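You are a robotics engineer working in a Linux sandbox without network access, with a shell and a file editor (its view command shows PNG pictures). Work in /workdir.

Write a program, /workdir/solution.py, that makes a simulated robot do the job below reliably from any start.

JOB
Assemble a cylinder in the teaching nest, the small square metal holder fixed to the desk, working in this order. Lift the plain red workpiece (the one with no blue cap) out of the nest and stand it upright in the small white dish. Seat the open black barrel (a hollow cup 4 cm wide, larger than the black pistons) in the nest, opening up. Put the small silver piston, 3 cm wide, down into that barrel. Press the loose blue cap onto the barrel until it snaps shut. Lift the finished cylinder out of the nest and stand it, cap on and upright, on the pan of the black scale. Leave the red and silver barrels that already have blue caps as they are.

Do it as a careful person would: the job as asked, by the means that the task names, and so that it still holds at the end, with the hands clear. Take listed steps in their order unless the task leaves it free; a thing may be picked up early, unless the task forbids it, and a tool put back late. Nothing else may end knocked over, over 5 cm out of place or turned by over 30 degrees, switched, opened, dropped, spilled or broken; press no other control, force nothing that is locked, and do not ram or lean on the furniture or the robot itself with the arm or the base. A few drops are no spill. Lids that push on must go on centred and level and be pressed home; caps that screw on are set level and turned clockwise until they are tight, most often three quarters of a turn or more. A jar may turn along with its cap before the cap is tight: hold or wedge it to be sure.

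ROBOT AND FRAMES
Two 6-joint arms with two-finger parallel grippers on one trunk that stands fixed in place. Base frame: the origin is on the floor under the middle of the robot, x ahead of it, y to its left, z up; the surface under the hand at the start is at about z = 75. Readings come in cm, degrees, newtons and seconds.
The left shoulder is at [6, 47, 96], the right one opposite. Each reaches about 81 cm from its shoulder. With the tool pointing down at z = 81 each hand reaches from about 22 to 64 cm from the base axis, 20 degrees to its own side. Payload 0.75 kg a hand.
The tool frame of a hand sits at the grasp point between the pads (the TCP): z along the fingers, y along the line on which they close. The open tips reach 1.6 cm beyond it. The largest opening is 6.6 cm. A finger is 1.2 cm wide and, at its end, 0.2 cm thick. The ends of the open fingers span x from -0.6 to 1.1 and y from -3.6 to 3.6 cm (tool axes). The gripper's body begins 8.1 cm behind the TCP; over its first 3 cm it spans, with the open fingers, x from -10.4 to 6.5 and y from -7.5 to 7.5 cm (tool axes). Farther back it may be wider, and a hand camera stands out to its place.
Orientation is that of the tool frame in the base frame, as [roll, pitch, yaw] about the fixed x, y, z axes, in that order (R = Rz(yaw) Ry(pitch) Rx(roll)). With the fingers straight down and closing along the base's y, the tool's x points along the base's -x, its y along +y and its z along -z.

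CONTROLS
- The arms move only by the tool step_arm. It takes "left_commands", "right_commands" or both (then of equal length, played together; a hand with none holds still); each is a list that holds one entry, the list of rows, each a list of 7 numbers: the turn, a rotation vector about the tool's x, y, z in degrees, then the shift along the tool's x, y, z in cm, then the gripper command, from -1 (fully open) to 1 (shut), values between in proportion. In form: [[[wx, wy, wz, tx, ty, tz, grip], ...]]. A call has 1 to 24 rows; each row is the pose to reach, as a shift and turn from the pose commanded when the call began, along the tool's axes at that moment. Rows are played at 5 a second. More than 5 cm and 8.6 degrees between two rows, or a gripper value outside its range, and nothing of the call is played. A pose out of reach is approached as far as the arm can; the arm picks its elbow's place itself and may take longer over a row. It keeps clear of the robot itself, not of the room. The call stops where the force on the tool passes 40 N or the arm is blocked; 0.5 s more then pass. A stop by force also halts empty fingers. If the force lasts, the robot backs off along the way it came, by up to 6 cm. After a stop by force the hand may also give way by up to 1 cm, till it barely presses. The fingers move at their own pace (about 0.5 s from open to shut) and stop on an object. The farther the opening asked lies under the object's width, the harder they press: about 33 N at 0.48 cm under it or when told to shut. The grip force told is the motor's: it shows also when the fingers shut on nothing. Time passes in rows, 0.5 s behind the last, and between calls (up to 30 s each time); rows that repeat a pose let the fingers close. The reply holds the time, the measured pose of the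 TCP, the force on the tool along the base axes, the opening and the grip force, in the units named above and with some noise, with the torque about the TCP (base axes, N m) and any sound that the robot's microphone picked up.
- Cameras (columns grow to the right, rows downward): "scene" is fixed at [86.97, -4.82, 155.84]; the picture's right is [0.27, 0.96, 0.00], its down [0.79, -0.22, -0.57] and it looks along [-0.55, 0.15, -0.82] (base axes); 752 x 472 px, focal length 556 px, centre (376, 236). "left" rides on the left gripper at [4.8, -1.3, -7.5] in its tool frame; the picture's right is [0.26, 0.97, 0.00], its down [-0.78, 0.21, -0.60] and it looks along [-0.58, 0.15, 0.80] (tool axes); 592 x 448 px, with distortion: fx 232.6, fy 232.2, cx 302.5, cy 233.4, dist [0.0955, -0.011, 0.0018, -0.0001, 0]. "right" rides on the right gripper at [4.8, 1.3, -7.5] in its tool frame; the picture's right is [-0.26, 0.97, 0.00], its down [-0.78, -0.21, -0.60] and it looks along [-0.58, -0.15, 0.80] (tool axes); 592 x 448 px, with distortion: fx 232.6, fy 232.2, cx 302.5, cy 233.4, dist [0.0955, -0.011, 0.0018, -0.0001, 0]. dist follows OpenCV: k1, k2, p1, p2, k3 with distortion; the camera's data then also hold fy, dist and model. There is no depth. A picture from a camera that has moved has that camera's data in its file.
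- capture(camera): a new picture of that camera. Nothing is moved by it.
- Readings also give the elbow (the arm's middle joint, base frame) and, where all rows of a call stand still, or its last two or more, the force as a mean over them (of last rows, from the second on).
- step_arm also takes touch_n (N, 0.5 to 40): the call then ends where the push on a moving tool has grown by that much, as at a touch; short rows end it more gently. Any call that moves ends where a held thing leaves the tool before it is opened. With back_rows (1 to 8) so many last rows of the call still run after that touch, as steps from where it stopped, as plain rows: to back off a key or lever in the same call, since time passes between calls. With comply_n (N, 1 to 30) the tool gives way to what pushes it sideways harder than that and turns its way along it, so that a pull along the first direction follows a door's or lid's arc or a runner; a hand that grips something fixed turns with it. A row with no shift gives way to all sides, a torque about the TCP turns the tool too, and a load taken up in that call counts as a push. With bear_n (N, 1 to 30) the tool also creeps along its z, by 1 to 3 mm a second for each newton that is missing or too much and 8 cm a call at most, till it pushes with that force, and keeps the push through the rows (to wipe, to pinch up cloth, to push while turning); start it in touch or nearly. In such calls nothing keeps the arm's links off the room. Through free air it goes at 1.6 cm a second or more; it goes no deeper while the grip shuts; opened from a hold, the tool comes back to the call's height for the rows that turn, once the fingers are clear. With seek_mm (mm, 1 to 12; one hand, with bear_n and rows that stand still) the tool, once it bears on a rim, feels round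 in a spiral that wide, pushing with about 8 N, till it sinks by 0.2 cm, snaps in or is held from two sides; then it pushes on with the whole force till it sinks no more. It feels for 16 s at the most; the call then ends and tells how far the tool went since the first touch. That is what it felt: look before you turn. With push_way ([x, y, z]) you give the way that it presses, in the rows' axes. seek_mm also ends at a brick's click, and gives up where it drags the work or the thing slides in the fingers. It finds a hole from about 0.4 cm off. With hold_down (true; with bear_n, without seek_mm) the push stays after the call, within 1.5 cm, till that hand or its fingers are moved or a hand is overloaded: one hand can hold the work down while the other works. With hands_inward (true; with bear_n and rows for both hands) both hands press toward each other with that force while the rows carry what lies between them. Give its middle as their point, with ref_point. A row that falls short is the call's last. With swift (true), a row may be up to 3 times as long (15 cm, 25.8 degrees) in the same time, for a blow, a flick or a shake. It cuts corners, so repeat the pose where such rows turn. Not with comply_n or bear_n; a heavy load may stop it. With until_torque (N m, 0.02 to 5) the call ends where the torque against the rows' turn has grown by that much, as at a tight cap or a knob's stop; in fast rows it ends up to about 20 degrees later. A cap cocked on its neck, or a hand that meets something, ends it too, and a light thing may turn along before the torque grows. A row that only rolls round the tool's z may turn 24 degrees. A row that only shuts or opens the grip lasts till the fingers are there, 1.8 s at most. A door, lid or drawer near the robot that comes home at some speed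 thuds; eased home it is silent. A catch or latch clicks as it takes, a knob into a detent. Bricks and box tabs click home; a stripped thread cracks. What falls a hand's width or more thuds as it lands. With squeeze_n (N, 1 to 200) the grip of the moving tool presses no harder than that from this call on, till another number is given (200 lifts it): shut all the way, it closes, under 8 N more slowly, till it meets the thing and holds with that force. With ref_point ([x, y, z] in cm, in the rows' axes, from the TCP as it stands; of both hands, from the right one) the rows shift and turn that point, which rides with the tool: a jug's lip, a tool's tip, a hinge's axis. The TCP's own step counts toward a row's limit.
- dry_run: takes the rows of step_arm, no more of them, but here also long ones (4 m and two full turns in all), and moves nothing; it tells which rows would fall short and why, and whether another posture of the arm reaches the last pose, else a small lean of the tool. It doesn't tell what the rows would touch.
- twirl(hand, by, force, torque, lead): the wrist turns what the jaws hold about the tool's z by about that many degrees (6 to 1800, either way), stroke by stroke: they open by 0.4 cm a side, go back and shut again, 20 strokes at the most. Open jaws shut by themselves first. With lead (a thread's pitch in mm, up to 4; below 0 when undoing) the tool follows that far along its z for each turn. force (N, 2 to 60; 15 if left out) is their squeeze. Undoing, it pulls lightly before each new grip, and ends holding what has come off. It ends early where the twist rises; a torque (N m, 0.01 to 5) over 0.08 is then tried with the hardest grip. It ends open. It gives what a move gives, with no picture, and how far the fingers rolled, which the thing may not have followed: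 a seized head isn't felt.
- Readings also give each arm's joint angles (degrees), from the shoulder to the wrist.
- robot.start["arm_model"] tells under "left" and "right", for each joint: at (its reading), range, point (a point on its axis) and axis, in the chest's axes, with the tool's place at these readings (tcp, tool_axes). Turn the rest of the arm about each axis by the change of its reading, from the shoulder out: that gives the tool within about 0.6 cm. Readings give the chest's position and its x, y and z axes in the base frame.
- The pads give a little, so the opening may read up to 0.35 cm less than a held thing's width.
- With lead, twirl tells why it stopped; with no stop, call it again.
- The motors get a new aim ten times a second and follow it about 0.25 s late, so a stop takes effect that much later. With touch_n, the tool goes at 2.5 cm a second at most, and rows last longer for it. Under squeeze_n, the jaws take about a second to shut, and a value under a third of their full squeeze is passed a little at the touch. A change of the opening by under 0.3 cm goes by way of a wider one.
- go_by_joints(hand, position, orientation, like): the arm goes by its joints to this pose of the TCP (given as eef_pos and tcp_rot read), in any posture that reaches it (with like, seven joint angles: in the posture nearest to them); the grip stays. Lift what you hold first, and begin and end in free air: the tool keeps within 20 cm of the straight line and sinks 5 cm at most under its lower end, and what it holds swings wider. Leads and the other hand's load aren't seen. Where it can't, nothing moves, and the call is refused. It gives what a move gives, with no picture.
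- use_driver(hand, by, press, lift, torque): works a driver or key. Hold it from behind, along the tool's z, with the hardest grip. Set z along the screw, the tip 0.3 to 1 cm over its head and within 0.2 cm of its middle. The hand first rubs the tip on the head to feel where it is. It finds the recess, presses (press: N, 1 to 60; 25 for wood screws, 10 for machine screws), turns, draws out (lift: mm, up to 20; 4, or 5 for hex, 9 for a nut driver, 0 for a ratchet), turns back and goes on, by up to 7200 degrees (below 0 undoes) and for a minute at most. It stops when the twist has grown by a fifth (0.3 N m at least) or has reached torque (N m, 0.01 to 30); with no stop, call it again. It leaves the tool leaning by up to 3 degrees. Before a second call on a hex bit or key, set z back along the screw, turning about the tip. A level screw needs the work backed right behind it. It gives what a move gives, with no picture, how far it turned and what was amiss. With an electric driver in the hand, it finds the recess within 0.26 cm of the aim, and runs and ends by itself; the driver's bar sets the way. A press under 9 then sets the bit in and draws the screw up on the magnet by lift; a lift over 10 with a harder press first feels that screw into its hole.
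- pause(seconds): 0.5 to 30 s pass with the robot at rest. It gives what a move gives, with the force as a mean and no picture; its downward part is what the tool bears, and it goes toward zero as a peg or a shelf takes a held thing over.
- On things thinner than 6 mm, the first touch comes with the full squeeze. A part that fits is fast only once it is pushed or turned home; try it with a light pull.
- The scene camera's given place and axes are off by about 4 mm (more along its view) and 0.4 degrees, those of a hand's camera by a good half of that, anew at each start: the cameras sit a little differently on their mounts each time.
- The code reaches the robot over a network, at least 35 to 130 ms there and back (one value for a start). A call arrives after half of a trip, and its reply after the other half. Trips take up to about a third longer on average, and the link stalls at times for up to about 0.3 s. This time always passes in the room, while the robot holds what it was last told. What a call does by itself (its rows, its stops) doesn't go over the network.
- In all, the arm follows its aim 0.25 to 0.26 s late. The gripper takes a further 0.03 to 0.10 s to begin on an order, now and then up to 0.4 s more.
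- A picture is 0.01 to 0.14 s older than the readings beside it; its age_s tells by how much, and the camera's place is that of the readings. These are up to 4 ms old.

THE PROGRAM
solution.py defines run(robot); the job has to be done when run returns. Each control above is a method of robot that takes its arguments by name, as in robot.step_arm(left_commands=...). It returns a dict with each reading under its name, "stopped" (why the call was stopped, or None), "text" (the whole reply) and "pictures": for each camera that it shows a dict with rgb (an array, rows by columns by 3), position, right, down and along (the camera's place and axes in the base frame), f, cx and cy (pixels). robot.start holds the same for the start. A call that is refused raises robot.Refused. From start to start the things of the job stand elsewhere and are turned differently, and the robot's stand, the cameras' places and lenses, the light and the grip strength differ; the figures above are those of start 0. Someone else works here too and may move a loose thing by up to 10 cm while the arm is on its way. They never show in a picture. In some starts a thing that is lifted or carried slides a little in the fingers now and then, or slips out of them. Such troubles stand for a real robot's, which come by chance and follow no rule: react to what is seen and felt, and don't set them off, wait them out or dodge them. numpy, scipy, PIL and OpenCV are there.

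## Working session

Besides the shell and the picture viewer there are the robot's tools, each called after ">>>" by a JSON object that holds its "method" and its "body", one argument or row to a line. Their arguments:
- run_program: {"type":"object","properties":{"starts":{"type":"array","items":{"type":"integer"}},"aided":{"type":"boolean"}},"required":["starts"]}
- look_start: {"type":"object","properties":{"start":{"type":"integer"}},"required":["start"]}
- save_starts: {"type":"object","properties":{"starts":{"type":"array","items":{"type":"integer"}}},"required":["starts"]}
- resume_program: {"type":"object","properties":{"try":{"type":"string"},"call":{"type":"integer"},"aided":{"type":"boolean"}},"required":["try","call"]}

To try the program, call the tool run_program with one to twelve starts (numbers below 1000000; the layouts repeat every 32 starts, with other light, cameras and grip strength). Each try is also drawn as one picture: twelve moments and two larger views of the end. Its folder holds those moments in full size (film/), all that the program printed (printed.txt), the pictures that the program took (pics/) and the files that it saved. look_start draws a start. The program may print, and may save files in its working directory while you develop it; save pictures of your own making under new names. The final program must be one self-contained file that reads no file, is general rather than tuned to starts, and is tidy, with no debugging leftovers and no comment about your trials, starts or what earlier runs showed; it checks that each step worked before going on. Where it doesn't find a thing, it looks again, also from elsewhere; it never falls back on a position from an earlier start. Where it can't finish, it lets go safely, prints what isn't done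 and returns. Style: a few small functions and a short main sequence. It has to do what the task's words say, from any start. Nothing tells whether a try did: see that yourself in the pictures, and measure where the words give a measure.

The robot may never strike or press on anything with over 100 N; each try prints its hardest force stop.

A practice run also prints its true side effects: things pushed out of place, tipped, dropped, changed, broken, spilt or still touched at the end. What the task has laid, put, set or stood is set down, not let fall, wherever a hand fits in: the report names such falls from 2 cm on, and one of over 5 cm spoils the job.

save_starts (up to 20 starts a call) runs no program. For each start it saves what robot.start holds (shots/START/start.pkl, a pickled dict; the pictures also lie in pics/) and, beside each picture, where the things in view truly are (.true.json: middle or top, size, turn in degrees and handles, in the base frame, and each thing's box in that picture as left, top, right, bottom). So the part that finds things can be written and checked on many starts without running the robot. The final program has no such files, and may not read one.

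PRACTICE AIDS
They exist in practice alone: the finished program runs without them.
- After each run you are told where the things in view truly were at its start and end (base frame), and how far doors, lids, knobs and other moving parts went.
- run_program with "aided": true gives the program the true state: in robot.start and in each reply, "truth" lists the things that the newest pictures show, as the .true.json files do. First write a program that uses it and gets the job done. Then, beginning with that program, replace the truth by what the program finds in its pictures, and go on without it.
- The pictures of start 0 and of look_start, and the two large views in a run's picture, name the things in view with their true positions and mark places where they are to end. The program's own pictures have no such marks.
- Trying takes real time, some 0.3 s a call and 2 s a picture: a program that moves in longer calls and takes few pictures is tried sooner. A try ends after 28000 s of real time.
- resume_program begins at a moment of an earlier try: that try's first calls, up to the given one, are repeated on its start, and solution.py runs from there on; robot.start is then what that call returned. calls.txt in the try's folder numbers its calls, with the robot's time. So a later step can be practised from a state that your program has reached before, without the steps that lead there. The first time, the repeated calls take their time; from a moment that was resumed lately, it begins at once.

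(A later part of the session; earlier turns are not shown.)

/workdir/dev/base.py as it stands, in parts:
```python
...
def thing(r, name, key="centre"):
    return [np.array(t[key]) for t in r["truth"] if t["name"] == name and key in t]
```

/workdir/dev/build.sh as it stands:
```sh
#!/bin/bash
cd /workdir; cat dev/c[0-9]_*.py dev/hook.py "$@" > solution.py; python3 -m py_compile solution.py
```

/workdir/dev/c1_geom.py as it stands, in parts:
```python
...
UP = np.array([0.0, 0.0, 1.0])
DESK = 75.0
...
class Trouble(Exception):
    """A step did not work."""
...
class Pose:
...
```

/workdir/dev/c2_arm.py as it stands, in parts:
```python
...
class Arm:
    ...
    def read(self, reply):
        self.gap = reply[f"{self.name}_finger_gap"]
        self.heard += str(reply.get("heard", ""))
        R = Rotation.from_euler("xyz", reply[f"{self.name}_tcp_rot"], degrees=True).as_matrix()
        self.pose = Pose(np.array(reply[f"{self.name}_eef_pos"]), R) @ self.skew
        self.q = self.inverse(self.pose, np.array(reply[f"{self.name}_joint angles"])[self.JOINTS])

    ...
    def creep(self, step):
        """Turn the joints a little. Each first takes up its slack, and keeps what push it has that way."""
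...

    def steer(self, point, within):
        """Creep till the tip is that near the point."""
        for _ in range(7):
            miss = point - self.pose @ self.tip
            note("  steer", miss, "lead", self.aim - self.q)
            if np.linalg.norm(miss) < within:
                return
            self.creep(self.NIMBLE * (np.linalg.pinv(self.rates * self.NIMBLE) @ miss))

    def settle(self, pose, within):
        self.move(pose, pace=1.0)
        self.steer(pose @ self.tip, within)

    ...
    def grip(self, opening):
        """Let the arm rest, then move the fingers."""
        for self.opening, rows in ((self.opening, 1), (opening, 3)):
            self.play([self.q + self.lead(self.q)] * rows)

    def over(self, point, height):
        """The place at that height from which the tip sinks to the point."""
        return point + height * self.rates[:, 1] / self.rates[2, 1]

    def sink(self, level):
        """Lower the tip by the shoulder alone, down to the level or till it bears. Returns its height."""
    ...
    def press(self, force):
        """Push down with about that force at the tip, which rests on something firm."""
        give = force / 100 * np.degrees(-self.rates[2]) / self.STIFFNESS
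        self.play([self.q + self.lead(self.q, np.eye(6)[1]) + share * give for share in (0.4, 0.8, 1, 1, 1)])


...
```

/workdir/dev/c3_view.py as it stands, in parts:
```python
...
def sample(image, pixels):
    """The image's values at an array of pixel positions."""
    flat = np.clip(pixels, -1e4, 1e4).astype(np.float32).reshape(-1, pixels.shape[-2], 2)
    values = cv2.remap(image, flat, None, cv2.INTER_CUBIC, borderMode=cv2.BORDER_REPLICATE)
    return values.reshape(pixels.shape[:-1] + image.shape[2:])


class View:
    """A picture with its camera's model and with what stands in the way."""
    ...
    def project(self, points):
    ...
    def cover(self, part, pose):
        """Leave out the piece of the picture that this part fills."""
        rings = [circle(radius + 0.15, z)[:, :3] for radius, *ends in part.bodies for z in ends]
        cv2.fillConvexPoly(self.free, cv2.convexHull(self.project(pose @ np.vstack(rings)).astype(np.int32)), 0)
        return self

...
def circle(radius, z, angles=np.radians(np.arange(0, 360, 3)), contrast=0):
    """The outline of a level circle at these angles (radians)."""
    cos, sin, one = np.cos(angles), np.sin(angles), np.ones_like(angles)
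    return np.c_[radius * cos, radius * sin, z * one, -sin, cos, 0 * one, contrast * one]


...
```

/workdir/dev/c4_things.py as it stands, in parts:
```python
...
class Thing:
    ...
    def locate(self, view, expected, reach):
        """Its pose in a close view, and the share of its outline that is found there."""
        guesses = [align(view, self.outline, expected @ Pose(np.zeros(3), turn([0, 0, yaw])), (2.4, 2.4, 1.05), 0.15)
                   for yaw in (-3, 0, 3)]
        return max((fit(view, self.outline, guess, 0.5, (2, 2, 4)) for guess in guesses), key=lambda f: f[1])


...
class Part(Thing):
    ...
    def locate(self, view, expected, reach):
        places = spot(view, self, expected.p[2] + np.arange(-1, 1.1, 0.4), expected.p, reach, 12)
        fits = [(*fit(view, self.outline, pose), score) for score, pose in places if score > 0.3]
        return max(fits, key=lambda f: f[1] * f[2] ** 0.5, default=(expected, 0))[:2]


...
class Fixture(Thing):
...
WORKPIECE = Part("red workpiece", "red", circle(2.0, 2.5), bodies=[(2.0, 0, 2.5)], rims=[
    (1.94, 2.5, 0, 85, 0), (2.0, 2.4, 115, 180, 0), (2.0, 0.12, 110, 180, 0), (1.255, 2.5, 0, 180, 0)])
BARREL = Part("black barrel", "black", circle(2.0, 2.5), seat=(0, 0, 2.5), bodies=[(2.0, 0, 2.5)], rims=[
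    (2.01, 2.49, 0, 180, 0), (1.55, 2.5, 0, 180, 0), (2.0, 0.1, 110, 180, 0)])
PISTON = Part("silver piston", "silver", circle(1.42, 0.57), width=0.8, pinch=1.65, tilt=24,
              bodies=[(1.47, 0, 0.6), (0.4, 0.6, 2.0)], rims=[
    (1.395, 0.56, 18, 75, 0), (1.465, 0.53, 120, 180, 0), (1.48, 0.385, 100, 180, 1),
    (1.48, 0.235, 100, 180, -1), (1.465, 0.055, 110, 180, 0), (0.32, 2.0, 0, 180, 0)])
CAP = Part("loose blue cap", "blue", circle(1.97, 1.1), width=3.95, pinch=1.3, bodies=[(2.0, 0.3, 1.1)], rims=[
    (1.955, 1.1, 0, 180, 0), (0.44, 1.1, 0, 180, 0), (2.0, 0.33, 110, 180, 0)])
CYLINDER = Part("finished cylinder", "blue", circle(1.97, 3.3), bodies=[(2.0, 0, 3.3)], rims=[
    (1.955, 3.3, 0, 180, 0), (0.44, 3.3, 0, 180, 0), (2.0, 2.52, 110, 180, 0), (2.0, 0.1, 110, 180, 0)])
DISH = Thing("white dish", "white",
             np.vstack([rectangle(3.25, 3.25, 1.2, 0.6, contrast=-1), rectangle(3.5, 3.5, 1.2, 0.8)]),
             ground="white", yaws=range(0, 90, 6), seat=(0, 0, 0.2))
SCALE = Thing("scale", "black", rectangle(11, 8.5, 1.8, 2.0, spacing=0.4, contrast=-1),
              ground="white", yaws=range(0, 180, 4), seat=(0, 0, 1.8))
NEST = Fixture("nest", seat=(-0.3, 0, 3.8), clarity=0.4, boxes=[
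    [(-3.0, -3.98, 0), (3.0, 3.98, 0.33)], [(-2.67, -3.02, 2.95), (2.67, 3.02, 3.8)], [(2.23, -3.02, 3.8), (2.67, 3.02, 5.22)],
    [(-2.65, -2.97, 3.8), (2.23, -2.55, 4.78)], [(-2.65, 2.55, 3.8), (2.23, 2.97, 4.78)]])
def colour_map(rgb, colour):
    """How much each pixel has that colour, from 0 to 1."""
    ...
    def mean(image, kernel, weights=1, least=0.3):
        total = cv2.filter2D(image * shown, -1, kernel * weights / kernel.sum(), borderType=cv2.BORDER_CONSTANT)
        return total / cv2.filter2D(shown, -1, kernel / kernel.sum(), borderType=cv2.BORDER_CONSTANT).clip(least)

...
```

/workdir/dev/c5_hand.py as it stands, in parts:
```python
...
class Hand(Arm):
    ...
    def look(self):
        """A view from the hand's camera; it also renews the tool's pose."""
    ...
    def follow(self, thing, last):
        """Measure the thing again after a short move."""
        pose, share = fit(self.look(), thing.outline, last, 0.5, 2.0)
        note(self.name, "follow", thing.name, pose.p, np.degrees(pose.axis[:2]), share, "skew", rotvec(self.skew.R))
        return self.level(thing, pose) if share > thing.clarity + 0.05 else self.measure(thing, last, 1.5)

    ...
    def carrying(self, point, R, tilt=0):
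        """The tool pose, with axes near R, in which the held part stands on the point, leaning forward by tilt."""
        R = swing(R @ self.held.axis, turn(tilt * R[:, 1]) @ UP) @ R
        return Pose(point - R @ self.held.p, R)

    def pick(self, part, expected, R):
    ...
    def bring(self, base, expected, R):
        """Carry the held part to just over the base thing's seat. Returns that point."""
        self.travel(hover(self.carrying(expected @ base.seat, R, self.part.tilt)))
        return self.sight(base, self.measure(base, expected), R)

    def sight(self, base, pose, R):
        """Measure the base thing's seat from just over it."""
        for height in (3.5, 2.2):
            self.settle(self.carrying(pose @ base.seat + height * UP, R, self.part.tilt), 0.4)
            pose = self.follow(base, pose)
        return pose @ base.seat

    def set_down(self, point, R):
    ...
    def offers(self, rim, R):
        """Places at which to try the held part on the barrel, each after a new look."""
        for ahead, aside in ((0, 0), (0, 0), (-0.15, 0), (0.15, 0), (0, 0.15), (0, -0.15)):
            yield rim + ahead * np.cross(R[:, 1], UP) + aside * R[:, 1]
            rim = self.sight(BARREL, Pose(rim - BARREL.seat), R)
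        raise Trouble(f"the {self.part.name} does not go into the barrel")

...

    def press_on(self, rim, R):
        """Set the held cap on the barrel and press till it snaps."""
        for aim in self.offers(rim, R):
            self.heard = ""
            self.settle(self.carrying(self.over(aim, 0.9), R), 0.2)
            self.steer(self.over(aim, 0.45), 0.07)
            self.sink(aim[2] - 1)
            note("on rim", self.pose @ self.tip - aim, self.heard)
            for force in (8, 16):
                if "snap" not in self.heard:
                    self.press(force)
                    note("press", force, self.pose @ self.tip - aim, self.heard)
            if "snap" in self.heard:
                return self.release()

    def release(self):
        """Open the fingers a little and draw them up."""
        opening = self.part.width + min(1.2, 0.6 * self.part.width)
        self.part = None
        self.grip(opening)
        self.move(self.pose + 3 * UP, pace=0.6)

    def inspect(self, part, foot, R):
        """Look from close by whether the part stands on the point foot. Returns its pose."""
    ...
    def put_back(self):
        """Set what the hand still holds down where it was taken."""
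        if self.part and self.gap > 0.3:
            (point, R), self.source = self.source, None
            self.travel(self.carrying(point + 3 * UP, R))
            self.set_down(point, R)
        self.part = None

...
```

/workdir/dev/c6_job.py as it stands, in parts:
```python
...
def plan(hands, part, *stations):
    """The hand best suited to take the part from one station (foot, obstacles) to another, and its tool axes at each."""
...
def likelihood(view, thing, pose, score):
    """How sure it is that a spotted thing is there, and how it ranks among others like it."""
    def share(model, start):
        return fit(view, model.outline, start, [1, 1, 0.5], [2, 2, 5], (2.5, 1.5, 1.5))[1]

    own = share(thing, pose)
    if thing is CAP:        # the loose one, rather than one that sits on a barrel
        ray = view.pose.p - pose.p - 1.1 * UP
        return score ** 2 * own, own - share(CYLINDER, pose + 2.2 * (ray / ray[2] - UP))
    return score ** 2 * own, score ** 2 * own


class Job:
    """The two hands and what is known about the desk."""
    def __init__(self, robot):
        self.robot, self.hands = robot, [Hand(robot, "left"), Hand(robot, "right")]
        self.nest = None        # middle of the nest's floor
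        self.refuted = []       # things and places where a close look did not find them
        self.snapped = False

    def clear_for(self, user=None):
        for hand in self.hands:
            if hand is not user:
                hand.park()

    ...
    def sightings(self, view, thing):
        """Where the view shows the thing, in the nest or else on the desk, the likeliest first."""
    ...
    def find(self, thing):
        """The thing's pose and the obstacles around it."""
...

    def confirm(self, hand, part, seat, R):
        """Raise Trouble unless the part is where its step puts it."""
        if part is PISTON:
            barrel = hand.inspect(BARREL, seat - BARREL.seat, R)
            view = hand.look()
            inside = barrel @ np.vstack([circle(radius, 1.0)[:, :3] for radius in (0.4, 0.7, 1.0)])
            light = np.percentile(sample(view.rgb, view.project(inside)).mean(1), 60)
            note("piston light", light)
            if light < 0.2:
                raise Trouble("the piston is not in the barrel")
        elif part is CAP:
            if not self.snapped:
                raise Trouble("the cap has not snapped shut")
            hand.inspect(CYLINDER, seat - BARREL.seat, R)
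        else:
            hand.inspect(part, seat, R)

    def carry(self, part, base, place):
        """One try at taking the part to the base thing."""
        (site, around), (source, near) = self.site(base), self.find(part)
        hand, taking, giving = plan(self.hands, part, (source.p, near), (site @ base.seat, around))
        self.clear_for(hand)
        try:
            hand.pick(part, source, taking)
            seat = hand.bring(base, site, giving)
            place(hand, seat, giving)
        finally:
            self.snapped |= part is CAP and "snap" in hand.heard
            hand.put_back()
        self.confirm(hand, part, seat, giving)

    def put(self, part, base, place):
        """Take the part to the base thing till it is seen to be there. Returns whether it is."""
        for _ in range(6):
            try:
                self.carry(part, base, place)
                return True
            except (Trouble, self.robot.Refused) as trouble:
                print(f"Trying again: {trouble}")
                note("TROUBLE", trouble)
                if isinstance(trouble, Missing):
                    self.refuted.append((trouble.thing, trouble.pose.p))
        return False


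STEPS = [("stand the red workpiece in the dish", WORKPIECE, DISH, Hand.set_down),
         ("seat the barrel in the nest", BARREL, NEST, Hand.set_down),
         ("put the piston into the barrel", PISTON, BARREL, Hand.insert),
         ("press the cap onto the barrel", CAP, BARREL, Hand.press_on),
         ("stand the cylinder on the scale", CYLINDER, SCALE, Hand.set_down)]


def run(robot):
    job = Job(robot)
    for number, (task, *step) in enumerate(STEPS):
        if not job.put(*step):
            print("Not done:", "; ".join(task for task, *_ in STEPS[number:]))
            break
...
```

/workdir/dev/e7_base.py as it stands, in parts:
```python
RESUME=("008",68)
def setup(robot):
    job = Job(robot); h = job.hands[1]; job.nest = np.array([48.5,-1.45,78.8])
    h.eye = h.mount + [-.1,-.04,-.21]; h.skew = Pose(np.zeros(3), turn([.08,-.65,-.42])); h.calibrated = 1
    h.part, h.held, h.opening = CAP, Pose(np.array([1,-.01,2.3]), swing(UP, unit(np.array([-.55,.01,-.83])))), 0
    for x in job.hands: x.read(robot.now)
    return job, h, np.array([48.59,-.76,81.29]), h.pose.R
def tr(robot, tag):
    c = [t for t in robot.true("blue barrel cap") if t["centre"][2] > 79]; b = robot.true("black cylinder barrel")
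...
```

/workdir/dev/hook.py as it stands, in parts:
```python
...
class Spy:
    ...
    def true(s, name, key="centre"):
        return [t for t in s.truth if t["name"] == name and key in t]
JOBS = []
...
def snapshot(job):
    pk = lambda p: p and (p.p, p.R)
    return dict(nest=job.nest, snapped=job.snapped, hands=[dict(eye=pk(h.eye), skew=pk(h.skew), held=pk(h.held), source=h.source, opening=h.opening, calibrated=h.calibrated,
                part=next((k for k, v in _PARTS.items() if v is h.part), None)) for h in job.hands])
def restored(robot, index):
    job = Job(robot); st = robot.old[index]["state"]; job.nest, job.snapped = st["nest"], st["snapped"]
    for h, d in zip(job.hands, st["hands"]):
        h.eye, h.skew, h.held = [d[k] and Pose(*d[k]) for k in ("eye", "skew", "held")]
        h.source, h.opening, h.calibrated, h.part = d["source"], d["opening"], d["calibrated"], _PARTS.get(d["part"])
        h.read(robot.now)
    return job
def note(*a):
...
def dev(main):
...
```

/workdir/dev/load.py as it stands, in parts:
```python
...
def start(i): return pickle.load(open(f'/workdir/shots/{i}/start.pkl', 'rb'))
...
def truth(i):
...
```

>>> {"method": "resume_program", "body": {
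  "try": "008_start5",
  "call": 127,
  "aided": true
}}

```text
start 5: the program ran to its end; ended at 218 s after 24 calls; force stops 0; side effects: none; picture: runs/017_start5/film.png
truly, at the start (base frame, cm): red workpiece middle [48.5, -1.5, 80.0], turned -90.0 degrees; white weighing dish top [32.9, 2.2, 75.2], turned -94.0 degrees; black cylinder barrel middle [56.8, -17.6, 76.2], turned -97.0 degrees; teaching nest on the desk top [48.5, -1.5, 78.8], turned -90.0 degrees; silver piston middle [59.7, -3.5, 76.4], turned -90.0 degrees; black cylinder barrel top [56.8, -17.6, 75.3], turned -97.0 degrees; parts scale pan top [58.8, 18.0, 76.8], turned -90.0 degrees; blue barrel cap middle [50.0, -19.0, 77.8], turned -90.0 degrees; red cylinder barrel middle [50.0, -19.0, 76.2], turned -90.0 degrees; blue barrel cap middle [50.0, -11.0, 77.8], turned -90.0 degrees; white weighing dish middle [32.9, 2.2, 75.6], turned -94.0 degrees; parts scale tare button middle [48.4, 12.5, 76.9], slid to -0.0 (shut 0.0, open 0.2); grey workpiece pallet middle [54.5, -35.0, 75.6], turned -90.0 degrees; silver cylinder barrel middle [50.0, -11.0, 76.2], turned -90.0 degrees; marker pen middle [54.0, 5.0, 75.9], turned -2.0 degrees; parts scale middle [57.0, 18.0, 75.9], turned -90.0 degrees
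truly, at the end (base frame, cm): red workpiece middle [33.0, 2.3, 76.6], turned -75.0 degrees; white weighing dish top [33.0, 2.4, 75.2], turned -94.0 degrees; black cylinder barrel middle [48.5, -1.0, 80.0], turned -87.0 degrees; teaching nest on the desk top [48.5, -1.5, 78.8], turned -90.0 degrees; silver piston middle [48.5, -1.0, 80.2], turned -102.0 degrees; black cylinder barrel top [48.5, -1.0, 79.1], turned -87.0 degrees; parts scale pan top [58.8, 18.0, 76.8], turned -90.0 degrees; blue barrel cap middle [48.5, -1.0, 81.6], turned -85.0 degrees; marker pen middle [54.0, 5.0, 75.9], turned -2.0 degrees; blue barrel cap middle [50.0, -11.0, 77.8], turned -90.0 degrees; silver cylinder barrel middle [50.0, -11.0, 76.2], turned -90.0 degrees; parts scale tare button middle [48.4, 12.5, 76.9], slid to -0.0 (shut 0.0, open 0.2); yellow piston tray middle [62.0, -6.0, 75.8], turned -90.0 degrees; black piston middle [64.3, -3.5, 76.4], turned -90.0 degrees; white weighing dish middle [33.0, 2.4, 75.6], turned -94.0 degrees; black piston middle [64.3, -8.5, 76.4], turned -90.0 degrees
truly, parts that move: parts scale tare button slides from 0 (shut) to 2 (open) mm: -0 at the start, -0 to -0 on the way, -0 at the end
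```

>>> {"method": "resume_program", "body": {
  "try": "008_start5",
  "call": 127,
  "aided": true
}}

```text
start 5: the program ran to its end; ended at 219 s after 24 calls; force stops 0; side effects: none; picture: runs/018_start5/film.png
truly, at the start (base frame, cm): red workpiece middle [48.5, -1.5, 80.0], turned -90.0 degrees; white weighing dish top [32.9, 2.2, 75.2], turned -94.0 degrees; black cylinder barrel middle [56.8, -17.6, 76.2], turned -97.0 degrees; teaching nest on the desk top [48.5, -1.5, 78.8], turned -90.0 degrees; silver piston middle [59.7, -3.5, 76.4], turned -90.0 degrees; black cylinder barrel top [56.8, -17.6, 75.3], turned -97.0 degrees; parts scale pan top [58.8, 18.0, 76.8], turned -90.0 degrees; blue barrel cap middle [50.0, -19.0, 77.8], turned -90.0 degrees; red cylinder barrel middle [50.0, -19.0, 76.2], turned -90.0 degrees; blue barrel cap middle [50.0, -11.0, 77.8], turned -90.0 degrees; white weighing dish middle [32.9, 2.2, 75.6], turned -94.0 degrees; parts scale tare button middle [48.4, 12.5, 76.9], slid to -0.0 (shut 0.0, open 0.2); grey workpiece pallet middle [54.5, -35.0, 75.6], turned -90.0 degrees; silver cylinder barrel middle [50.0, -11.0, 76.2], turned -90.0 degrees; marker pen middle [54.0, 5.0, 75.9], turned -2.0 degrees; parts scale middle [57.0, 18.0, 75.9], turned -90.0 degrees
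truly, at the end (base frame, cm): red workpiece middle [33.0, 2.3, 76.6], turned -75.0 degrees; white weighing dish top [33.0, 2.4, 75.2], turned -94.0 degrees; black cylinder barrel middle [48.5, -1.0, 80.0], turned -86.0 degrees; teaching nest on the desk top [48.5, -1.5, 78.8], turned -90.0 degrees; silver piston middle [48.5, -1.0, 80.2], turned -103.0 degrees; black cylinder barrel top [48.5, -1.0, 79.1], turned -86.0 degrees; parts scale pan top [58.8, 18.0, 76.8], turned -90.0 degrees; blue barrel cap middle [48.5, -1.0, 81.7], turned -88.0 degrees; blue barrel cap middle [50.0, -11.0, 77.8], turned -90.0 degrees; marker pen middle [54.0, 5.0, 75.9], turned -2.0 degrees; silver cylinder barrel middle [50.0, -11.0, 76.2], turned -90.0 degrees; parts scale tare button middle [48.4, 12.5, 76.9], slid to -0.0 (shut 0.0, open 0.2); yellow piston tray middle [62.0, -6.0, 75.8], turned -90.0 degrees; black piston middle [64.3, -3.5, 76.4], turned -90.0 degrees; white weighing dish middle [33.0, 2.4, 75.6], turned -94.0 degrees; blue barrel cap middle [50.0, -19.0, 77.8], turned -90.0 degrees
truly, parts that move: parts scale tare button slides from 0 (shut) to 2 (open) mm: -0 at the start, -0 to -0 on the way, -0 at the end
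```

```bash
cd /workdir; for r in 015 016 017 018; do cat runs/${r}_start5/notes.txt | grep " T \|==="; done
```

```text
[0] === trial 0 0.15 11
[6] T over [-0.32  0.27  1.1 ] tilts 12 0 read [-0.43  0.21  0.88] -2.49 
[9] T on rim [-0.25  0.21  0.3 ] tilts 12 1 read [-0.39  0.15  0.19] 0.37 
[10] T slid -0.25 [-0.15  0.24  0.3 ] tilts 11 3 read [-0.17  0.13  0.23] 0.2 
[11] T slid 0 [0.01 0.13 0.2 ] tilts 10 4 read [0.08 0.03 0.2 ] 0.2 
[12] T slid 0.25 [0.03 0.08 0.1 ] tilts 10 7 read [0.16 0.05 0.18] 0.26 
[13] T slid 0.45 [0.1  0.06 0.1 ] tilts 15 12 read [0.47 0.03 0.27] 0.32 
[14] T slid 0.6 [0.03 0.09 0.  ] tilts 21 19 read [0.8  0.11 0.4 ] 0.22 
[15] T slid 0.1 [-0.09 -0.03  0.2 ] tilts 23 15 read [0.22 0.17 0.47] -2.6 
[16] T press 6 [-0.03  0.06  0.1 ] tilts 22 15 read [0.24 0.21 0.36] 0.46 
[17] T press 12 [-0.04  0.02  0.  ] tilts 13 13 read [0.   0.16 0.06] 1.34 snap
[20] T released [0.   0.01 0.1 ] tilts 0 0 read [0.11 0.17 4.39] -2.79 snap
[0] === trial 0 -0.25 11
[7] T over [-0.44 -0.12  1.2 ] tilts 12 0 read [-0.54 -0.21  0.95] -2.8 
[10] T on rim [-0.5  -0.22  0.4 ] tilts 12 0 read [-0.6  -0.29  0.16] 0.38 
[11] T slid -0.25 [-0.18 -0.07  0.3 ] tilts 11 1 read [-0.19 -0.21  0.16] 0.34 
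[12] T slid 0 [0.01 0.05 0.2 ] tilts 9 2 read [ 0.02 -0.07  0.03] 0.19 
[13] T slid 0.25 [-0.01  0.08  0.  ] tilts 9 9 read [ 0.13 -0.03  0.03] 0.28 snap
[16] T released [0.   0.01 0.1 ] tilts 0 0 read [0.22 0.08 4.3 ] -2.89 snap
[0] === trial 0.15 0 11
[9] T over [-0.23  0.22  1.2 ] tilts 12 0 read [-0.37  0.14  0.96] -3.2 
[12] T on rim [-0.25  0.21  0.3 ] tilts 12 1 read [-0.34  0.15  0.21] 0.34 
[13] T slid -0.25 [-0.    0.13  0.2 ] tilts 11 4 read [0.02 0.06 0.18] 0.2 
[14] T slid 0 [0.09 0.16 0.2 ] tilts 11 6 read [0.15 0.04 0.17] 0.09 
[15] T slid 0.25 [0.02 0.03 0.2 ] tilts 13 10 read [0.35 0.01 0.23] 0.21 
[16] T slid 0.45 [0.11 0.09 0.1 ] tilts 19 16 read [0.62 0.06 0.34] 0.32 
[17] T slid 0.6 [0.09 0.04 0.  ] tilts 22 20 read [0.78 0.07 0.4 ] 0.29 
[18] T slid 0.1 [-0.09 -0.03  0.2 ] tilts 23 15 read [0.35 0.11 0.45] -2.67 
[19] T press 6 [-0.    0.06  0.1 ] tilts 21 14 read [0.33 0.14 0.34] 0.5 
[20] T press 12 [-0.11  0.02 -0.1 ] tilts 15 15 read [0.19 0.08 0.13] 1.32 snap
[23] T released [0.   0.01 0.1 ] tilts 0 0 read [0.46 0.21 4.5 ] -3.24 snap
[0] === trial -0.3 0.15 11
[8] T over [-0.59  0.2   1.2 ] tilts 12 0 read [-0.74  0.2   1.01] -3.05 
[12] T on rim [-0.56  0.28  0.4 ] tilts 12 1 read [-0.58  0.14  0.2 ] 0.6 
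[13] T slid -0.25 [-0.48  0.23  0.3 ] tilts 12 1 read [-0.52  0.15  0.2 ] 0.36 
[14] T slid 0 [-0.09  0.19  0.3 ] tilts 11 4 read [-0.06  0.14  0.28] 0.3 
[15] T slid 0.25 [-0.09  0.19  0.2 ] tilts 11 4 read [-0.02  0.1   0.27] 0.26 
[16] T slid 0.45 [0.04 0.08 0.3 ] tilts 11 6 read [0.16 0.08 0.28] 0.13 
[17] T slid 0.6 [0.07 0.11 0.2 ] tilts 13 10 read [0.32 0.08 0.35] 0.26 
[18] T slid 0.1 [0.01 0.13 0.4 ] tilts 14 2 read [-0.15  0.14  0.33] -2.61 
[19] T press 6 [-0.04  0.1   0.2 ] tilts 7 1 read [-0.27  0.11  0.03] 0.44 
[20] T press 12 [0.  0.1 0.2] tilts 5 0 read [-0.29  0.12 -0.01] 1.37 
[23] T released [0.   0.02 0.2 ] tilts 0 0 read [-0.05  0.2   4.18] -3.32 
```

```bash
cd /workdir && python3 - <<'EOF'
import re
def sub(path, old, new):
    s = open(path).read(); assert s.count(old) == 1, (path, old, s.count(old)); open(path, 'w').write(s.replace(old, new))
sub('dev/c2_arm.py', '''    def steer(self, point, within):
        """Creep till the tip is that near the point."""''', '''    def nudge(self, shift):
        """Creep so that the tip moves by about that much."""
        self.creep(self.NIMBLE * (np.linalg.pinv(self.rates * self.NIMBLE) @ shift))

    def steer(self, point, within):
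        """Creep till the tip is that near the point."""''')
sub('dev/c2_arm.py', '''            self.creep(self.NIMBLE * (np.linalg.pinv(self.rates * self.NIMBLE) @ miss))
''', '''            self.nudge(miss)
''')
sub('dev/c4_things.py', 'width=3.95, pinch=1.3, bodies', 'width=3.95, pinch=1.3, tilt=11,\n           bodies')
s = open('dev/c5_hand.py').read()
a = s.index('    def press_on('); b = s.index('    def release(')
s = s[:a] + '''    def press_on(self, rim, R):
        """Slide the tilted cap over the barrel till it hooks in, let it fall level, and press till it snaps."""
        cap, forward = self.part, np.cross(R[:, 1], UP)
        for aim in self.offers(rim, R):
            self.settle(self.carrying(self.over(aim - 0.7 * forward, 0.9), R, cap.tilt), 0.15)
            self.sink(aim[2] - 1)
            for ahead in (-0.25, 0, 0.2):
                self.nudge((aim + ahead * forward - self.pose @ self.tip) * [1, 1, 0] - 0.05 * UP)
                note("slide", self.pose @ self.tip - aim, self.heard)
            self.part = None
            self.grip(cap.width + 1.0)
            self.steer(aim + (cap.pinch - 0.3) * UP, 0.15)
            self.grip(0)
            self.part, self.held = cap, self.pose.inv @ Pose(aim - 0.1 * UP)
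            for force in (8, 16, 24):
                self.press(force)
                note("press", force, self.pose @ self.tip - aim, self.heard)
                if "snap" in self.heard:
                    return self.release()

''' + s[b:]
open('dev/c5_hand.py', 'w').write(s)
EOF
cat > dev/e8.py <<'EOF'
def tr2(robot, tag, R, h, rim):
    c = [t for t in robot.true("blue barrel cap") if t["centre"][2] > 79]; b = robot.true("black cylinder barrel")
    f = np.cross(R[:,1], UP); e = h.pose @ h.tip - rim
    if c and b:
        d = np.subtract(c[0]["centre"], b[0]["centre"]) - f * (0.55 * np.sin(np.radians(c[0]["tilt"])) + 1.25 * np.sin(np.radians(b[0]["tilt"])))
        note("T", tag, np.array([d @ f, d @ R[:,1], d[2] - 1.5]), "tilts", c[0]["tilt"], b[0]["tilt"], "read", np.array([e @ f, e @ R[:,1], e[2]]), (h.aim - h.q)[1], JOBS[-1].hands[1].heard)
TRIALS = [(0,0.2),(-0.25,0.15),(0.15,-0.4),(-0.25,-0.3),(0,0.3),(0,-0.4)]
def main(robot):
    job, h, rim, R = setup(robot); f = np.cross(R[:,1], UP)
    n = int(open("/workdir/tmp/count").read()); open("/workdir/tmp/count", "w").write(str(n + 1))
    ahead, aside = TRIALS[n]
    note("=== trial", ahead, aside, CAP.tilt)
    rim = h.sight(BARREL, Pose(rim - BARREL.seat), R)
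    def wrap(name):
        g = getattr(h, name)
        def w(*a):
            r = g(*a); tr2(robot, name, R, h, rim); return r
        setattr(h, name, w)
    for name in ("nudge", "grip", "press", "sink", "release"): wrap(name)
    h.press_on(rim + ahead * f + aside * R[:,1], R)
run = dev(main)
EOF
echo 0 > tmp/count; dev/build.sh dev/e7_base.py dev/e8.py
```

```text
(no output)
```

>>> {"method": "resume_program", "body": {
  "try": "008_start5",
  "call": 127,
  "aided": true
}}

```text
start 5: the program ran to its end; ended at 214 s after 23 calls; force stops 0; side effects: none; picture: runs/019_start5/film.png
truly, at the start (base frame, cm): red workpiece middle [48.5, -1.5, 80.0], turned -90.0 degrees; white weighing dish top [32.9, 2.2, 75.2], turned -94.0 degrees; black cylinder barrel middle [56.8, -17.6, 76.2], turned -97.0 degrees; teaching nest on the desk top [48.5, -1.5, 78.8], turned -90.0 degrees; silver piston middle [59.7, -3.5, 76.4], turned -90.0 degrees; black cylinder barrel top [56.8, -17.6, 75.3], turned -97.0 degrees; parts scale pan top [58.8, 18.0, 76.8], turned -90.0 degrees; blue barrel cap middle [50.0, -19.0, 77.8], turned -90.0 degrees; red cylinder barrel middle [50.0, -19.0, 76.2], turned -90.0 degrees; blue barrel cap middle [50.0, -11.0, 77.8], turned -90.0 degrees; white weighing dish middle [32.9, 2.2, 75.6], turned -94.0 degrees; parts scale tare button middle [48.4, 12.5, 76.9], slid to -0.0 (shut 0.0, open 0.2); grey workpiece pallet middle [54.5, -35.0, 75.6], turned -90.0 degrees; silver cylinder barrel middle [50.0, -11.0, 76.2], turned -90.0 degrees; marker pen middle [54.0, 5.0, 75.9], turned -2.0 degrees; parts scale middle [57.0, 18.0, 75.9], turned -90.0 degrees
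truly, at the end (base frame, cm): red workpiece middle [33.0, 2.3, 76.6], turned -75.0 degrees; white weighing dish top [33.0, 2.4, 75.2], turned -94.0 degrees; black cylinder barrel middle [48.3, -1.0, 80.0], turned -88.0 degrees; teaching nest on the desk top [48.5, -1.5, 78.8], turned -90.0 degrees; silver piston middle [48.3, -1.0, 80.2], turned -105.0 degrees; black cylinder barrel top [48.3, -1.0, 79.1], turned -88.0 degrees; parts scale pan top [58.8, 18.0, 76.8], turned -90.0 degrees; blue barrel cap middle [48.3, -1.0, 81.6], turned -90.0 degrees; blue barrel cap middle [50.0, -11.0, 77.8], turned -90.0 degrees; marker pen middle [54.0, 5.0, 75.9], turned -2.0 degrees; silver cylinder barrel middle [50.0, -11.0, 76.2], turned -90.0 degrees; parts scale tare button middle [48.4, 12.5, 76.9], slid to -0.0 (shut 0.0, open 0.2); yellow piston tray middle [62.0, -6.0, 75.8], turned -90.0 degrees; white weighing dish middle [33.0, 2.4, 75.6], turned -94.0 degrees; black piston middle [64.3, -3.5, 76.4], turned -90.0 degrees; blue barrel cap middle [50.0, -19.0, 77.8], turned -90.0 degrees
truly, parts that move: parts scale tare button slides from 0 (shut) to 2 (open) mm: -0 at the start, -0 to -0 on the way, -0 at the end
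```

>>> {"method": "resume_program", "body": {
  "try": "008_start5",
  "call": 127,
  "aided": true
}}

```text
start 5: the program ran to its end; ended at 218 s after 25 calls; force stops 0; side effects: none; picture: runs/020_start5/film.png
truly, at the start (base frame, cm): red workpiece middle [48.5, -1.5, 80.0], turned -90.0 degrees; white weighing dish top [32.9, 2.2, 75.2], turned -94.0 degrees; black cylinder barrel middle [56.8, -17.6, 76.2], turned -97.0 degrees; teaching nest on the desk top [48.5, -1.5, 78.8], turned -90.0 degrees; silver piston middle [59.7, -3.5, 76.4], turned -90.0 degrees; black cylinder barrel top [56.8, -17.6, 75.3], turned -97.0 degrees; parts scale pan top [58.8, 18.0, 76.8], turned -90.0 degrees; blue barrel cap middle [50.0, -19.0, 77.8], turned -90.0 degrees; red cylinder barrel middle [50.0, -19.0, 76.2], turned -90.0 degrees; blue barrel cap middle [50.0, -11.0, 77.8], turned -90.0 degrees; white weighing dish middle [32.9, 2.2, 75.6], turned -94.0 degrees; parts scale tare button middle [48.4, 12.5, 76.9], slid to -0.0 (shut 0.0, open 0.2); grey workpiece pallet middle [54.5, -35.0, 75.6], turned -90.0 degrees; silver cylinder barrel middle [50.0, -11.0, 76.2], turned -90.0 degrees; marker pen middle [54.0, 5.0, 75.9], turned -2.0 degrees; parts scale middle [57.0, 18.0, 75.9], turned -90.0 degrees
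truly, at the end (base frame, cm): red workpiece middle [33.0, 2.3, 76.6], turned -75.0 degrees; white weighing dish top [33.0, 2.4, 75.2], turned -94.0 degrees; black cylinder barrel middle [48.4, -1.0, 80.0], turned -86.0 degrees; teaching nest on the desk top [48.5, -1.5, 78.8], turned -90.0 degrees; silver piston middle [48.4, -1.0, 80.2], turned -105.0 degrees; black cylinder barrel top [48.4, -1.0, 79.1], turned -86.0 degrees; parts scale pan top [58.8, 18.0, 76.8], turned -90.0 degrees; blue barrel cap middle [48.4, -1.0, 81.6], turned -98.0 degrees; blue barrel cap middle [50.0, -11.0, 77.8], turned -90.0 degrees; marker pen middle [54.0, 5.0, 75.9], turned -2.0 degrees; silver cylinder barrel middle [50.0, -11.0, 76.2], turned -90.0 degrees; parts scale tare button middle [48.4, 12.5, 76.9], slid to -0.0 (shut 0.0, open 0.2); yellow piston tray middle [62.0, -6.0, 75.8], turned -90.0 degrees; white weighing dish middle [33.0, 2.4, 75.6], turned -94.0 degrees; black piston middle [64.3, -3.5, 76.4], turned -90.0 degrees; blue barrel cap middle [50.0, -19.0, 77.8], turned -90.0 degrees
truly, parts that move: parts scale tare button slides from 0 (shut) to 2 (open) mm: -0 at the start, -0 to -0 on the way, -0 at the end
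```

>>> {"method": "resume_program", "body": {
  "try": "008_start5",
  "call": 127,
  "aided": true
}}

```text
start 5: the program ran to its end; ended at 215 s after 23 calls; force stops 0; side effects: none; picture: runs/021_start5/film.png
truly, at the start (base frame, cm): red workpiece middle [48.5, -1.5, 80.0], turned -90.0 degrees; white weighing dish top [32.9, 2.2, 75.2], turned -94.0 degrees; black cylinder barrel middle [56.8, -17.6, 76.2], turned -97.0 degrees; teaching nest on the desk top [48.5, -1.5, 78.8], turned -90.0 degrees; silver piston middle [59.7, -3.5, 76.4], turned -90.0 degrees; black cylinder barrel top [56.8, -17.6, 75.3], turned -97.0 degrees; parts scale pan top [58.8, 18.0, 76.8], turned -90.0 degrees; blue barrel cap middle [50.0, -19.0, 77.8], turned -90.0 degrees; red cylinder barrel middle [50.0, -19.0, 76.2], turned -90.0 degrees; blue barrel cap middle [50.0, -11.0, 77.8], turned -90.0 degrees; white weighing dish middle [32.9, 2.2, 75.6], turned -94.0 degrees; parts scale tare button middle [48.4, 12.5, 76.9], slid to -0.0 (shut 0.0, open 0.2); grey workpiece pallet middle [54.5, -35.0, 75.6], turned -90.0 degrees; silver cylinder barrel middle [50.0, -11.0, 76.2], turned -90.0 degrees; marker pen middle [54.0, 5.0, 75.9], turned -2.0 degrees; parts scale middle [57.0, 18.0, 75.9], turned -90.0 degrees
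truly, at the end (base frame, cm): red workpiece middle [33.0, 2.3, 76.6], turned -75.0 degrees; white weighing dish top [33.0, 2.4, 75.2], turned -94.0 degrees; black cylinder barrel middle [48.6, -1.3, 80.0], turned -84.0 degrees; teaching nest on the desk top [48.5, -1.5, 78.8], turned -90.0 degrees; silver piston middle [48.6, -1.3, 80.2], turned -100.0 degrees; black cylinder barrel top [48.6, -1.3, 79.1], turned -84.0 degrees; parts scale pan top [58.8, 18.0, 76.8], turned -90.0 degrees; blue barrel cap middle [48.6, -1.3, 81.6], turned -87.0 degrees; blue barrel cap middle [50.0, -11.0, 77.8], turned -90.0 degrees; marker pen middle [54.0, 5.0, 75.9], turned -2.0 degrees; silver cylinder barrel middle [50.0, -11.0, 76.2], turned -90.0 degrees; parts scale tare button middle [48.4, 12.5, 76.9], slid to -0.0 (shut 0.0, open 0.2); yellow piston tray middle [62.0, -6.0, 75.8], turned -90.0 degrees; black piston middle [64.3, -3.5, 76.4], turned -90.0 degrees; white weighing dish middle [33.0, 2.4, 75.6], turned -94.0 degrees; blue barrel cap middle [50.0, -19.0, 77.8], turned -90.0 degrees
truly, parts that move: parts scale tare button slides from 0 (shut) to 2 (open) mm: -0 at the start, -0 to -0 on the way, -0 at the end
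```

```bash
cd /workdir; for r in 019 020 021; do cat runs/${r}_start5/notes.txt | grep " T \|===\|held" | sed 's/  */ /g'; done
```

```text
[0] === trial 0 0.2 11
[3] right held [ 0.99 -0.01 2.3 ] [-0.55 0.01 -0.83] 0.88 3.8
[5] right held [ 1. -0.01 2.3 ] [-0.55 0.01 -0.83] 0.88 3.8
[7] T nudge [-0.4 0.32 1.1 ] tilts 12 0 read [-0.5 0.28 0.88] -3.02 
[10] T sink [-0.57 0.28 0.3 ] tilts 13 1 read [-0.54 0.17 0.23] 0.34 
[11] T nudge [-0.24 0.29 0.3 ] tilts 12 3 read [-0.21 0.16 0.23] 0.32 
[12] T nudge [0.03 0.22 0.2 ] tilts 11 5 read [0.09 0.08 0.22] 0.37 
[13] T nudge [0.01 0.22 0.2 ] tilts 11 6 read [0.12 0.07 0.19] 0.41 
[15] T grip [0. 0.02 0.2 ] tilts 0 0 read [0.27 0.13 1.6 ] -1.57 
[16] T nudge [0. 0.02 0.2 ] tilts 0 0 read [-0.08 0.23 0.99] -0.43 
[18] T grip [0.01 0.1 0.1 ] tilts 2 1 read [-0.06 0.24 1.01] -1.59 
[19] T press [0. 0.01 0.1 ] tilts 0 0 read [-0.1 0.13 -0.32] 0.7 snap
[21] T grip [0. 0.01 0.1 ] tilts 0 0 read [-0.15 0.21 0.8 ] -1.66 snap
[22] T release [0. 0.01 0.1 ] tilts 0 0 read [-0.3 0.21 3.55] -2.77 snap
[0] === trial -0.25 0.15 11
[3] right held [ 0.99 -0.01 2.3 ] [-0.55 0.01 -0.83] 0.88 3.8
[5] right held [ 0.99 -0.01 2.3 ] [-0.55 0. -0.83] 0.88 3.8
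[7] T nudge [-0.62 0.34 1.1 ] tilts 12 0 read [-0.75 0.24 0.89] -3.0 
[10] T sink [-0.48 0.23 0.4 ] tilts 12 1 read [-0.61 0.17 0.22] 0.32 
[11] T nudge [-0.56 0.28 0.3 ] tilts 12 1 read [-0.52 0.19 0.23] 0.36 
[12] T nudge [-0.24 0.21 0.3 ] tilts 11 1 read [-0.25 0.12 0.19] 0.27 
[13] T nudge [0.03 0.22 0.2 ] tilts 11 5 read [0.12 0.06 0.18] 0.06 
[15] T grip [0. 0.02 0.2 ] tilts 0 0 read [0.26 0.14 1.59] -1.55 
[16] T nudge [0. 0.02 0.2 ] tilts 0 0 read [-0.11 0.25 1.21] -0.31 
[17] T nudge [0. 0.02 0.2 ] tilts 0 0 read [-0.41 0.12 0.81] -0.48 
[18] T nudge [0. 0.02 0.2 ] tilts 0 0 read [-0.29 0.1 0.9 ] -2.74 
[20] T grip [0.05 0.1 0.1 ] tilts 0 0 read [-0.26 0.1 0.94] -1.59 
[21] T press [0. 0.01 0.1 ] tilts 0 0 read [-0.31 0.12 -0.22] 0.71 snap
[23] T grip [0. 0.01 0.1 ] tilts 0 0 read [-0.31 0.08 0.83] -1.55 snap
[24] T release [0. 0.01 0.1 ] tilts 0 0 read [-0.38 0.06 3.59] -2.97 snap
[0] === trial 0.15 -0.4 11
[3] right held [ 0.99 -0.01 2.3 ] [-0.55 0.01 -0.83] 0.88 3.8
[5] right held [ 0.99 -0.01 2.3 ] [-0.55 0.01 -0.83] 0.89 3.8
[7] T nudge [-0.19 -0.28 1.1 ] tilts 12 0 read [-0.36 -0.32 0.94] -0.37 
[10] T sink [-0.24 -0.15 0.3 ] tilts 12 1 read [-0.28 -0.28 0.25] 0.27 
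[11] T nudge [ 0.03 -0.01 0.2 ] tilts 11 4 read [ 0. -0.15 0.24] 0.11 
[12] T nudge [0.07 0.08 0.2 ] tilts 10 5 read [ 0.07 -0.05 0.18] 0.14 
[13] T nudge [0.04 0.08 0.2 ] tilts 11 6 read [ 0.12 -0.06 0.2 ] 0.3 
[15] T grip [0. 0.01 0.1 ] tilts 0 0 read [0.31 0.15 1.61] -1.55 snap
[16] T nudge [0. 0.01 0.1 ] tilts 0 0 read [ 0.13 -0.34 1.09] -0.38 snap
[18] T grip [-0.01 0.01 0. ] tilts 1 0 read [ 0.11 -0.28 1.11] -1.54 snap
[19] T press [0. 0.01 0. ] tilts 0 0 read [ 0.14 -0.34 -0.18] 0.77 snap
[21] T grip [0. 0.01 0.1 ] tilts 0 0 read [ 0.1 -0.19 1.08] -1.62 snap
[22] T release [0. 0.01 0.1 ] tilts 0 0 read [-0.07 -0.11 3.85] -2.78 snap
```

```bash
cd /workdir && python3 - <<'EOF'
def sub(path, old, new):
    s = open(path).read(); assert s.count(old) == 1, (path, old, s.count(old)); open(path, 'w').write(s.replace(old, new))
H, J = 'dev/c5_hand.py', 'dev/c6_job.py'
sub(H, '''"""Carry the held part to just over the base thing's seat. Returns that point."""''', '''"""Carry the held part to just over the base thing's seat. Returns the base thing's pose."""''')
sub(H, '''        """Measure the base thing's seat from just over it."""''', '''        """Measure the base thing from just over its seat."""''')
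sub(H, '''            pose = self.follow(base, pose)
        return pose @ base.seat
''', '''            pose = self.follow(base, pose)
        return pose
''')
sub(H, '''rim = self.sight(BARREL, Pose(rim - BARREL.seat), R)''', '''rim = self.sight(BARREL, Pose(rim - BARREL.seat), R) @ BARREL.seat''')
s = open(J).read()
a = s.index('    def confirm('); b = s.index('STEPS = ')
s = s[:a] + '''    def carry(self, part, base, place):
        """One try at taking the part to the base thing."""
        (site, around), (source, near) = self.site(base), self.find(part)
        hand, taking, giving = plan(self.hands, part, (source.p, near), (site @ base.seat, around))
        self.clear_for(hand)
        try:
            hand.pick(part, source, taking)
            self.delivery = hand, site, giving
            site = hand.bring(base, site, giving)
            self.delivery = hand, site, giving
            place(hand, site @ base.seat, giving)
        finally:
            hand.put_back()

    def confirm(self, part, base):
        """Raise Trouble unless the part is seen where its step puts it."""
        hand, site, R = self.delivery
        self.clear_for(hand)
        if part is PISTON:
            barrel = hand.inspect(BARREL, site.p, R)
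            view = hand.look()
            inside = barrel @ np.vstack([circle(radius, 1.0)[:, :3] for radius in (0.4, 0.7, 1.0)])
            light = np.percentile(sample(view.rgb, view.project(inside)).mean(1), 60)
            note("piston light", light)
            if light < 0.2:
                raise Trouble("the piston is not in the barrel")
        elif part is CAP:
            if "snap" not in hand.heard:
                raise Trouble("the cap has not snapped shut")
            hand.inspect(CYLINDER, site.p, R)
        else:
            pose = hand.inspect(part, site @ base.seat, R)
            if base is not NEST:
                site, share = base.locate(hand.look().cover(part, pose), site, 4.0)
                note("base", base.name, share, pose.p - site @ base.seat)
                if share < 0.8 * base.clarity or np.linalg.norm(pose.p - site @ base.seat) > 2:
                    raise Trouble(f"the {part.name} does not stand on the {base.name}")

    def attempt(self, action, *arguments):
        """Whether the action went through."""
        try:
            action(*arguments)
            return True
        except (Trouble, self.robot.Refused) as trouble:
            print(f"Setback: {trouble}")
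            note("TROUBLE", trouble)
            if isinstance(trouble, Missing) and action == self.carry:
                self.refuted.append((trouble.thing, trouble.pose.p))
            return False

    def put(self, part, base, place):
        """Take the part to the base thing till it is seen to be there. Returns whether it is."""
        self.delivery = None
        for _ in range(6):
            self.attempt(self.carry, part, base, place)
            if self.delivery and self.attempt(self.confirm, part, base):
                return True
        return False


''' + s[b:]
open(J, 'w').write(s)
sub(J, '''        self.snapped = False
''', '''        self.delivery = None    # the hand that last carried the part, the base thing's pose, the tool's axes there
''')
sub(J, '''    return score ** 2 * own, score ** 2 * own
''', '''    if thing is CYLINDER and pose.p[2] < DESK + 3:      # the black one, not the red or the silver one
        eye = view.pose.p - pose.p
        wall = circle(2.0, 1.2, np.arctan2(eye[1], eye[0]) + np.linspace(-0.8, 0.8, 9))[:, :3]
        own *= colour_map(sample(view.rgb, view.project(pose @ wall)), "black").mean()
    return score ** 2 * own, score ** 2 * own
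''')
sub('dev/hook.py', 'snapped=job.snapped, ', '')
sub('dev/hook.py', 'job.nest, job.snapped = st["nest"], st["snapped"]', 'job.nest = st["nest"]')
EOF
cat tmp/f2.py; cat tmp/g1.py
```

```text
exec(open('dev/load.py').read())
M=np.array([50.,-2,75])
for i in map(int,sys.argv[1:]):
    v=View(start(i)['pictures']['scene']); t=truth(i); out=f'{i:2d}'
    for th,name,lv in ((DISH,'white weighing dish',75),(SCALE,'parts scale',75)):
        t0=time.time(); c=spot(v,th,[lv],M,38,5)
        f=[(s,)+fit(v,th.outline,p,[1,1,.3],[1,1,5],(2.5,1.5,1.5)) for s,p in c]
        ok=[np.linalg.norm(p.p[:2]-t[name]['centre'][:2]) for s,p,sh in f]
        good=[(s,sh,d) for (s,p,sh),d in zip(f,ok) if d<2.5] or [(0,0,9)]
        bad=max([(s*sh,s,sh,d) for (s,p,sh),d in zip(f,ok) if d>=2.5] or [(0,0,0,0)])
        out+=f' | {th.name[-6:]} {good[0][0]:.2f}/{good[0][1]:.2f} d{good[0][2]:.1f} x{bad[1]:.2f}/{bad[2]:.2f} d{bad[3]:.0f}'
    c=spot(v,CAP,[75],M,38,3); out+=' | '
    for s,p in c:
        p1,s1=fit(v,CAP.outline,p,[1,1,.3],[1,1,5],(2.5,1.5,1.5))
        eye=v.pose.p; top=p1.p+1.1*UP; q=eye+(top-eye)*(78.3-eye[2])/(top[2]-eye[2])
        p2,s2=fit(v,CYLINDER.outline,Pose(q-3.3*UP),[1,1,.3],[1,1,5],(2.5,1.5,1.5))
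        d=np.linalg.norm(p1.p[:2]-t['blue barrel cap']['centre'][:2])
        out+=f" {'*' if d<2.5 else ''}{s:.2f}/{s1:.2f}/{s2:.2f}"
    print(out)
exec(open('dev/load.py').read())
def note(*a): print('   ',*a)
class Fake: Refused=KeyError
for i in map(int,sys.argv[1:]):
    r=Fake(); r.start=start(i); job=Job(r); t0=time.time(); print(i)
    job.views=lambda: iter([View(r.start['pictures']['scene'])])
    note_=note
    for task,part,base,_ in STEPS:
        try:
            note=lambda *a:None
            site,around=job.site(base); source,near=job.find(part) if part is not CYLINDER else (Pose(job.nest),NOTHING)
            note=note_
            plan(job.hands,part,(source.p,near),(site@base.seat,around))
        except Trouble as e: print('   !',e)
    print('   %.0fs'%(time.time()-t0))
```

```bash
cd /workdir && cat > tmp/f3.py <<'EOF'
exec(open('dev/load.py').read())
class Fake: Refused=KeyError
for i in map(int,sys.argv[1:]):
    r=Fake(); r.start=start(i); job=Job(r); v=View(r.start['pictures']['scene']); t=truth(i); out=f'{i:2d}'
    N=[]
    note=lambda *a: N.append(a)
    for th,name in ((WORKPIECE,'red workpiece'),(DISH,'white weighing dish'),(BARREL,'black cylinder barrel'),(PISTON,'silver piston'),(CAP,'blue barrel cap'),(SCALE,'parts scale'),(CYLINDER,None)):
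        N.clear(); P=list(job.sightings(v,th)); 
        if th is WORKPIECE: job.nest=P[0].p
        rows=sorted([x for n in N for x in n[2]],key=lambda x:-x[1])
        c=t[name]['centre'] if name in t else [0,0,0]
        out+=f' | {th.name[-6:]} '+' '.join(f"{'*' if np.linalg.norm(np.subtract(x[2],c)[:2])<2.5 else ''}{x[0]:.2f}"[0:].replace('0.','.') for x in rows[:3])
    print(out,flush=True)
EOF
(python3 tmp/f3.py 0 1 2 3 4 5 6 7 8 9 > tmp/a.txt &  python3 tmp/f3.py 10 11 12 13 14 15 16 17 18 19 > tmp/b.txt; wait); cat tmp/a.txt tmp/b.txt
```

```text
 0 | kpiece *.63 | e dish *.34 | barrel *.80 | piston *.60 .17 .16 | ue cap *.80 .79 .72 | scale *.95 | linder 
 1 | kpiece *.55 | e dish *.62 | barrel *.40 .20 | piston *.47 .21 | ue cap *.73 .67 .51 | scale *.39 | linder 
 2 | kpiece *.60 | e dish *.37 | barrel *.50 | piston *.65 .25 .20 | ue cap *.66 .71 .63 | scale *.88 | linder 
 3 | kpiece *.52 | e dish *.30 | barrel *.38 .19 | piston *.49 .20 .18 | ue cap *.72 .68 .61 | scale *.82 .23 | linder 
 4 | kpiece *.58 | e dish *.64 | barrel *.64 .20 | piston *.44 | ue cap *.81 .72 .63 | scale *.63 .25 | linder 
 5 | kpiece *.54 | e dish *.49 | barrel *.54 | piston *.50 .20 .19 | ue cap *.79 .74 .73 | scale *.37 | linder 
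 6 | kpiece *.55 | e dish *.37 | barrel *.68 .20 | piston *.48 .21 .19 | ue cap *.74 .67 .55 | scale *.39 .18 | linder 
 7 | kpiece *.69 | e dish *.55 | barrel *.66 | piston *.66 .22 .20 | ue cap *.81 .76 .72 | scale *.96 | linder 
 8 | kpiece *.59 | e dish *.58 | barrel *.70 *.17 | piston *.67 .20 .17 | ue cap *.82 .78 .72 | scale *.84 | linder 
 9 | kpiece *.54 | e dish *.59 | barrel *.68 | piston *.63 .21 .21 | ue cap *.80 .74 .70 | scale *.94 | linder 
10 | kpiece *.42 | e dish *.52 | barrel *.61 | piston *.41 .21 .20 | ue cap *.74 .72 .62 | scale *.61 | linder 
11 | kpiece *.41 | e dish *.61 | barrel *.66 | piston *.68 .20 .19 | ue cap *.77 .80 .75 | scale *.79 | linder 
12 | kpiece *.41 | e dish  | barrel *.53 | piston *.55 .21 .20 | ue cap *.76 .78 .69 | scale *.61 | linder 
13 | kpiece *.57 | e dish *.35 | barrel *.48 *.16 | piston *.65 .18 .16 | ue cap *.82 .82 .78 | scale *.62 | linder 
14 | kpiece *.63 | e dish *.55 | barrel *.64 | piston *.63 .17 .17 | ue cap *.82 .77 .70 | scale *.95 .32 | linder 
15 | kpiece *.63 | e dish *.74 | barrel *.74 | piston *.63 .19 .19 | ue cap *.80 .78 .76 | scale *.69 | linder 
16 | kpiece *.51 | e dish *.47 | barrel *.71 | piston *.62 .21 .21 | ue cap *.75 .78 .73 | scale *.75 | linder 
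17 | kpiece *.47 | e dish *.34 | barrel *.66 | piston *.54 .25 .22 | ue cap *.75 .75 .72 | scale *.76 | linder 
18 | kpiece *.43 | e dish *.47 | barrel *.44 | piston *.59 .24 .20 | ue cap *.78 .80 .69 | scale *.93 | linder 
19 | kpiece *.58 | e dish *.46 | barrel *.28 | piston *.56 .18 .17 | ue cap *.80 .74 .62 | scale *.89 .45 | linder 
```

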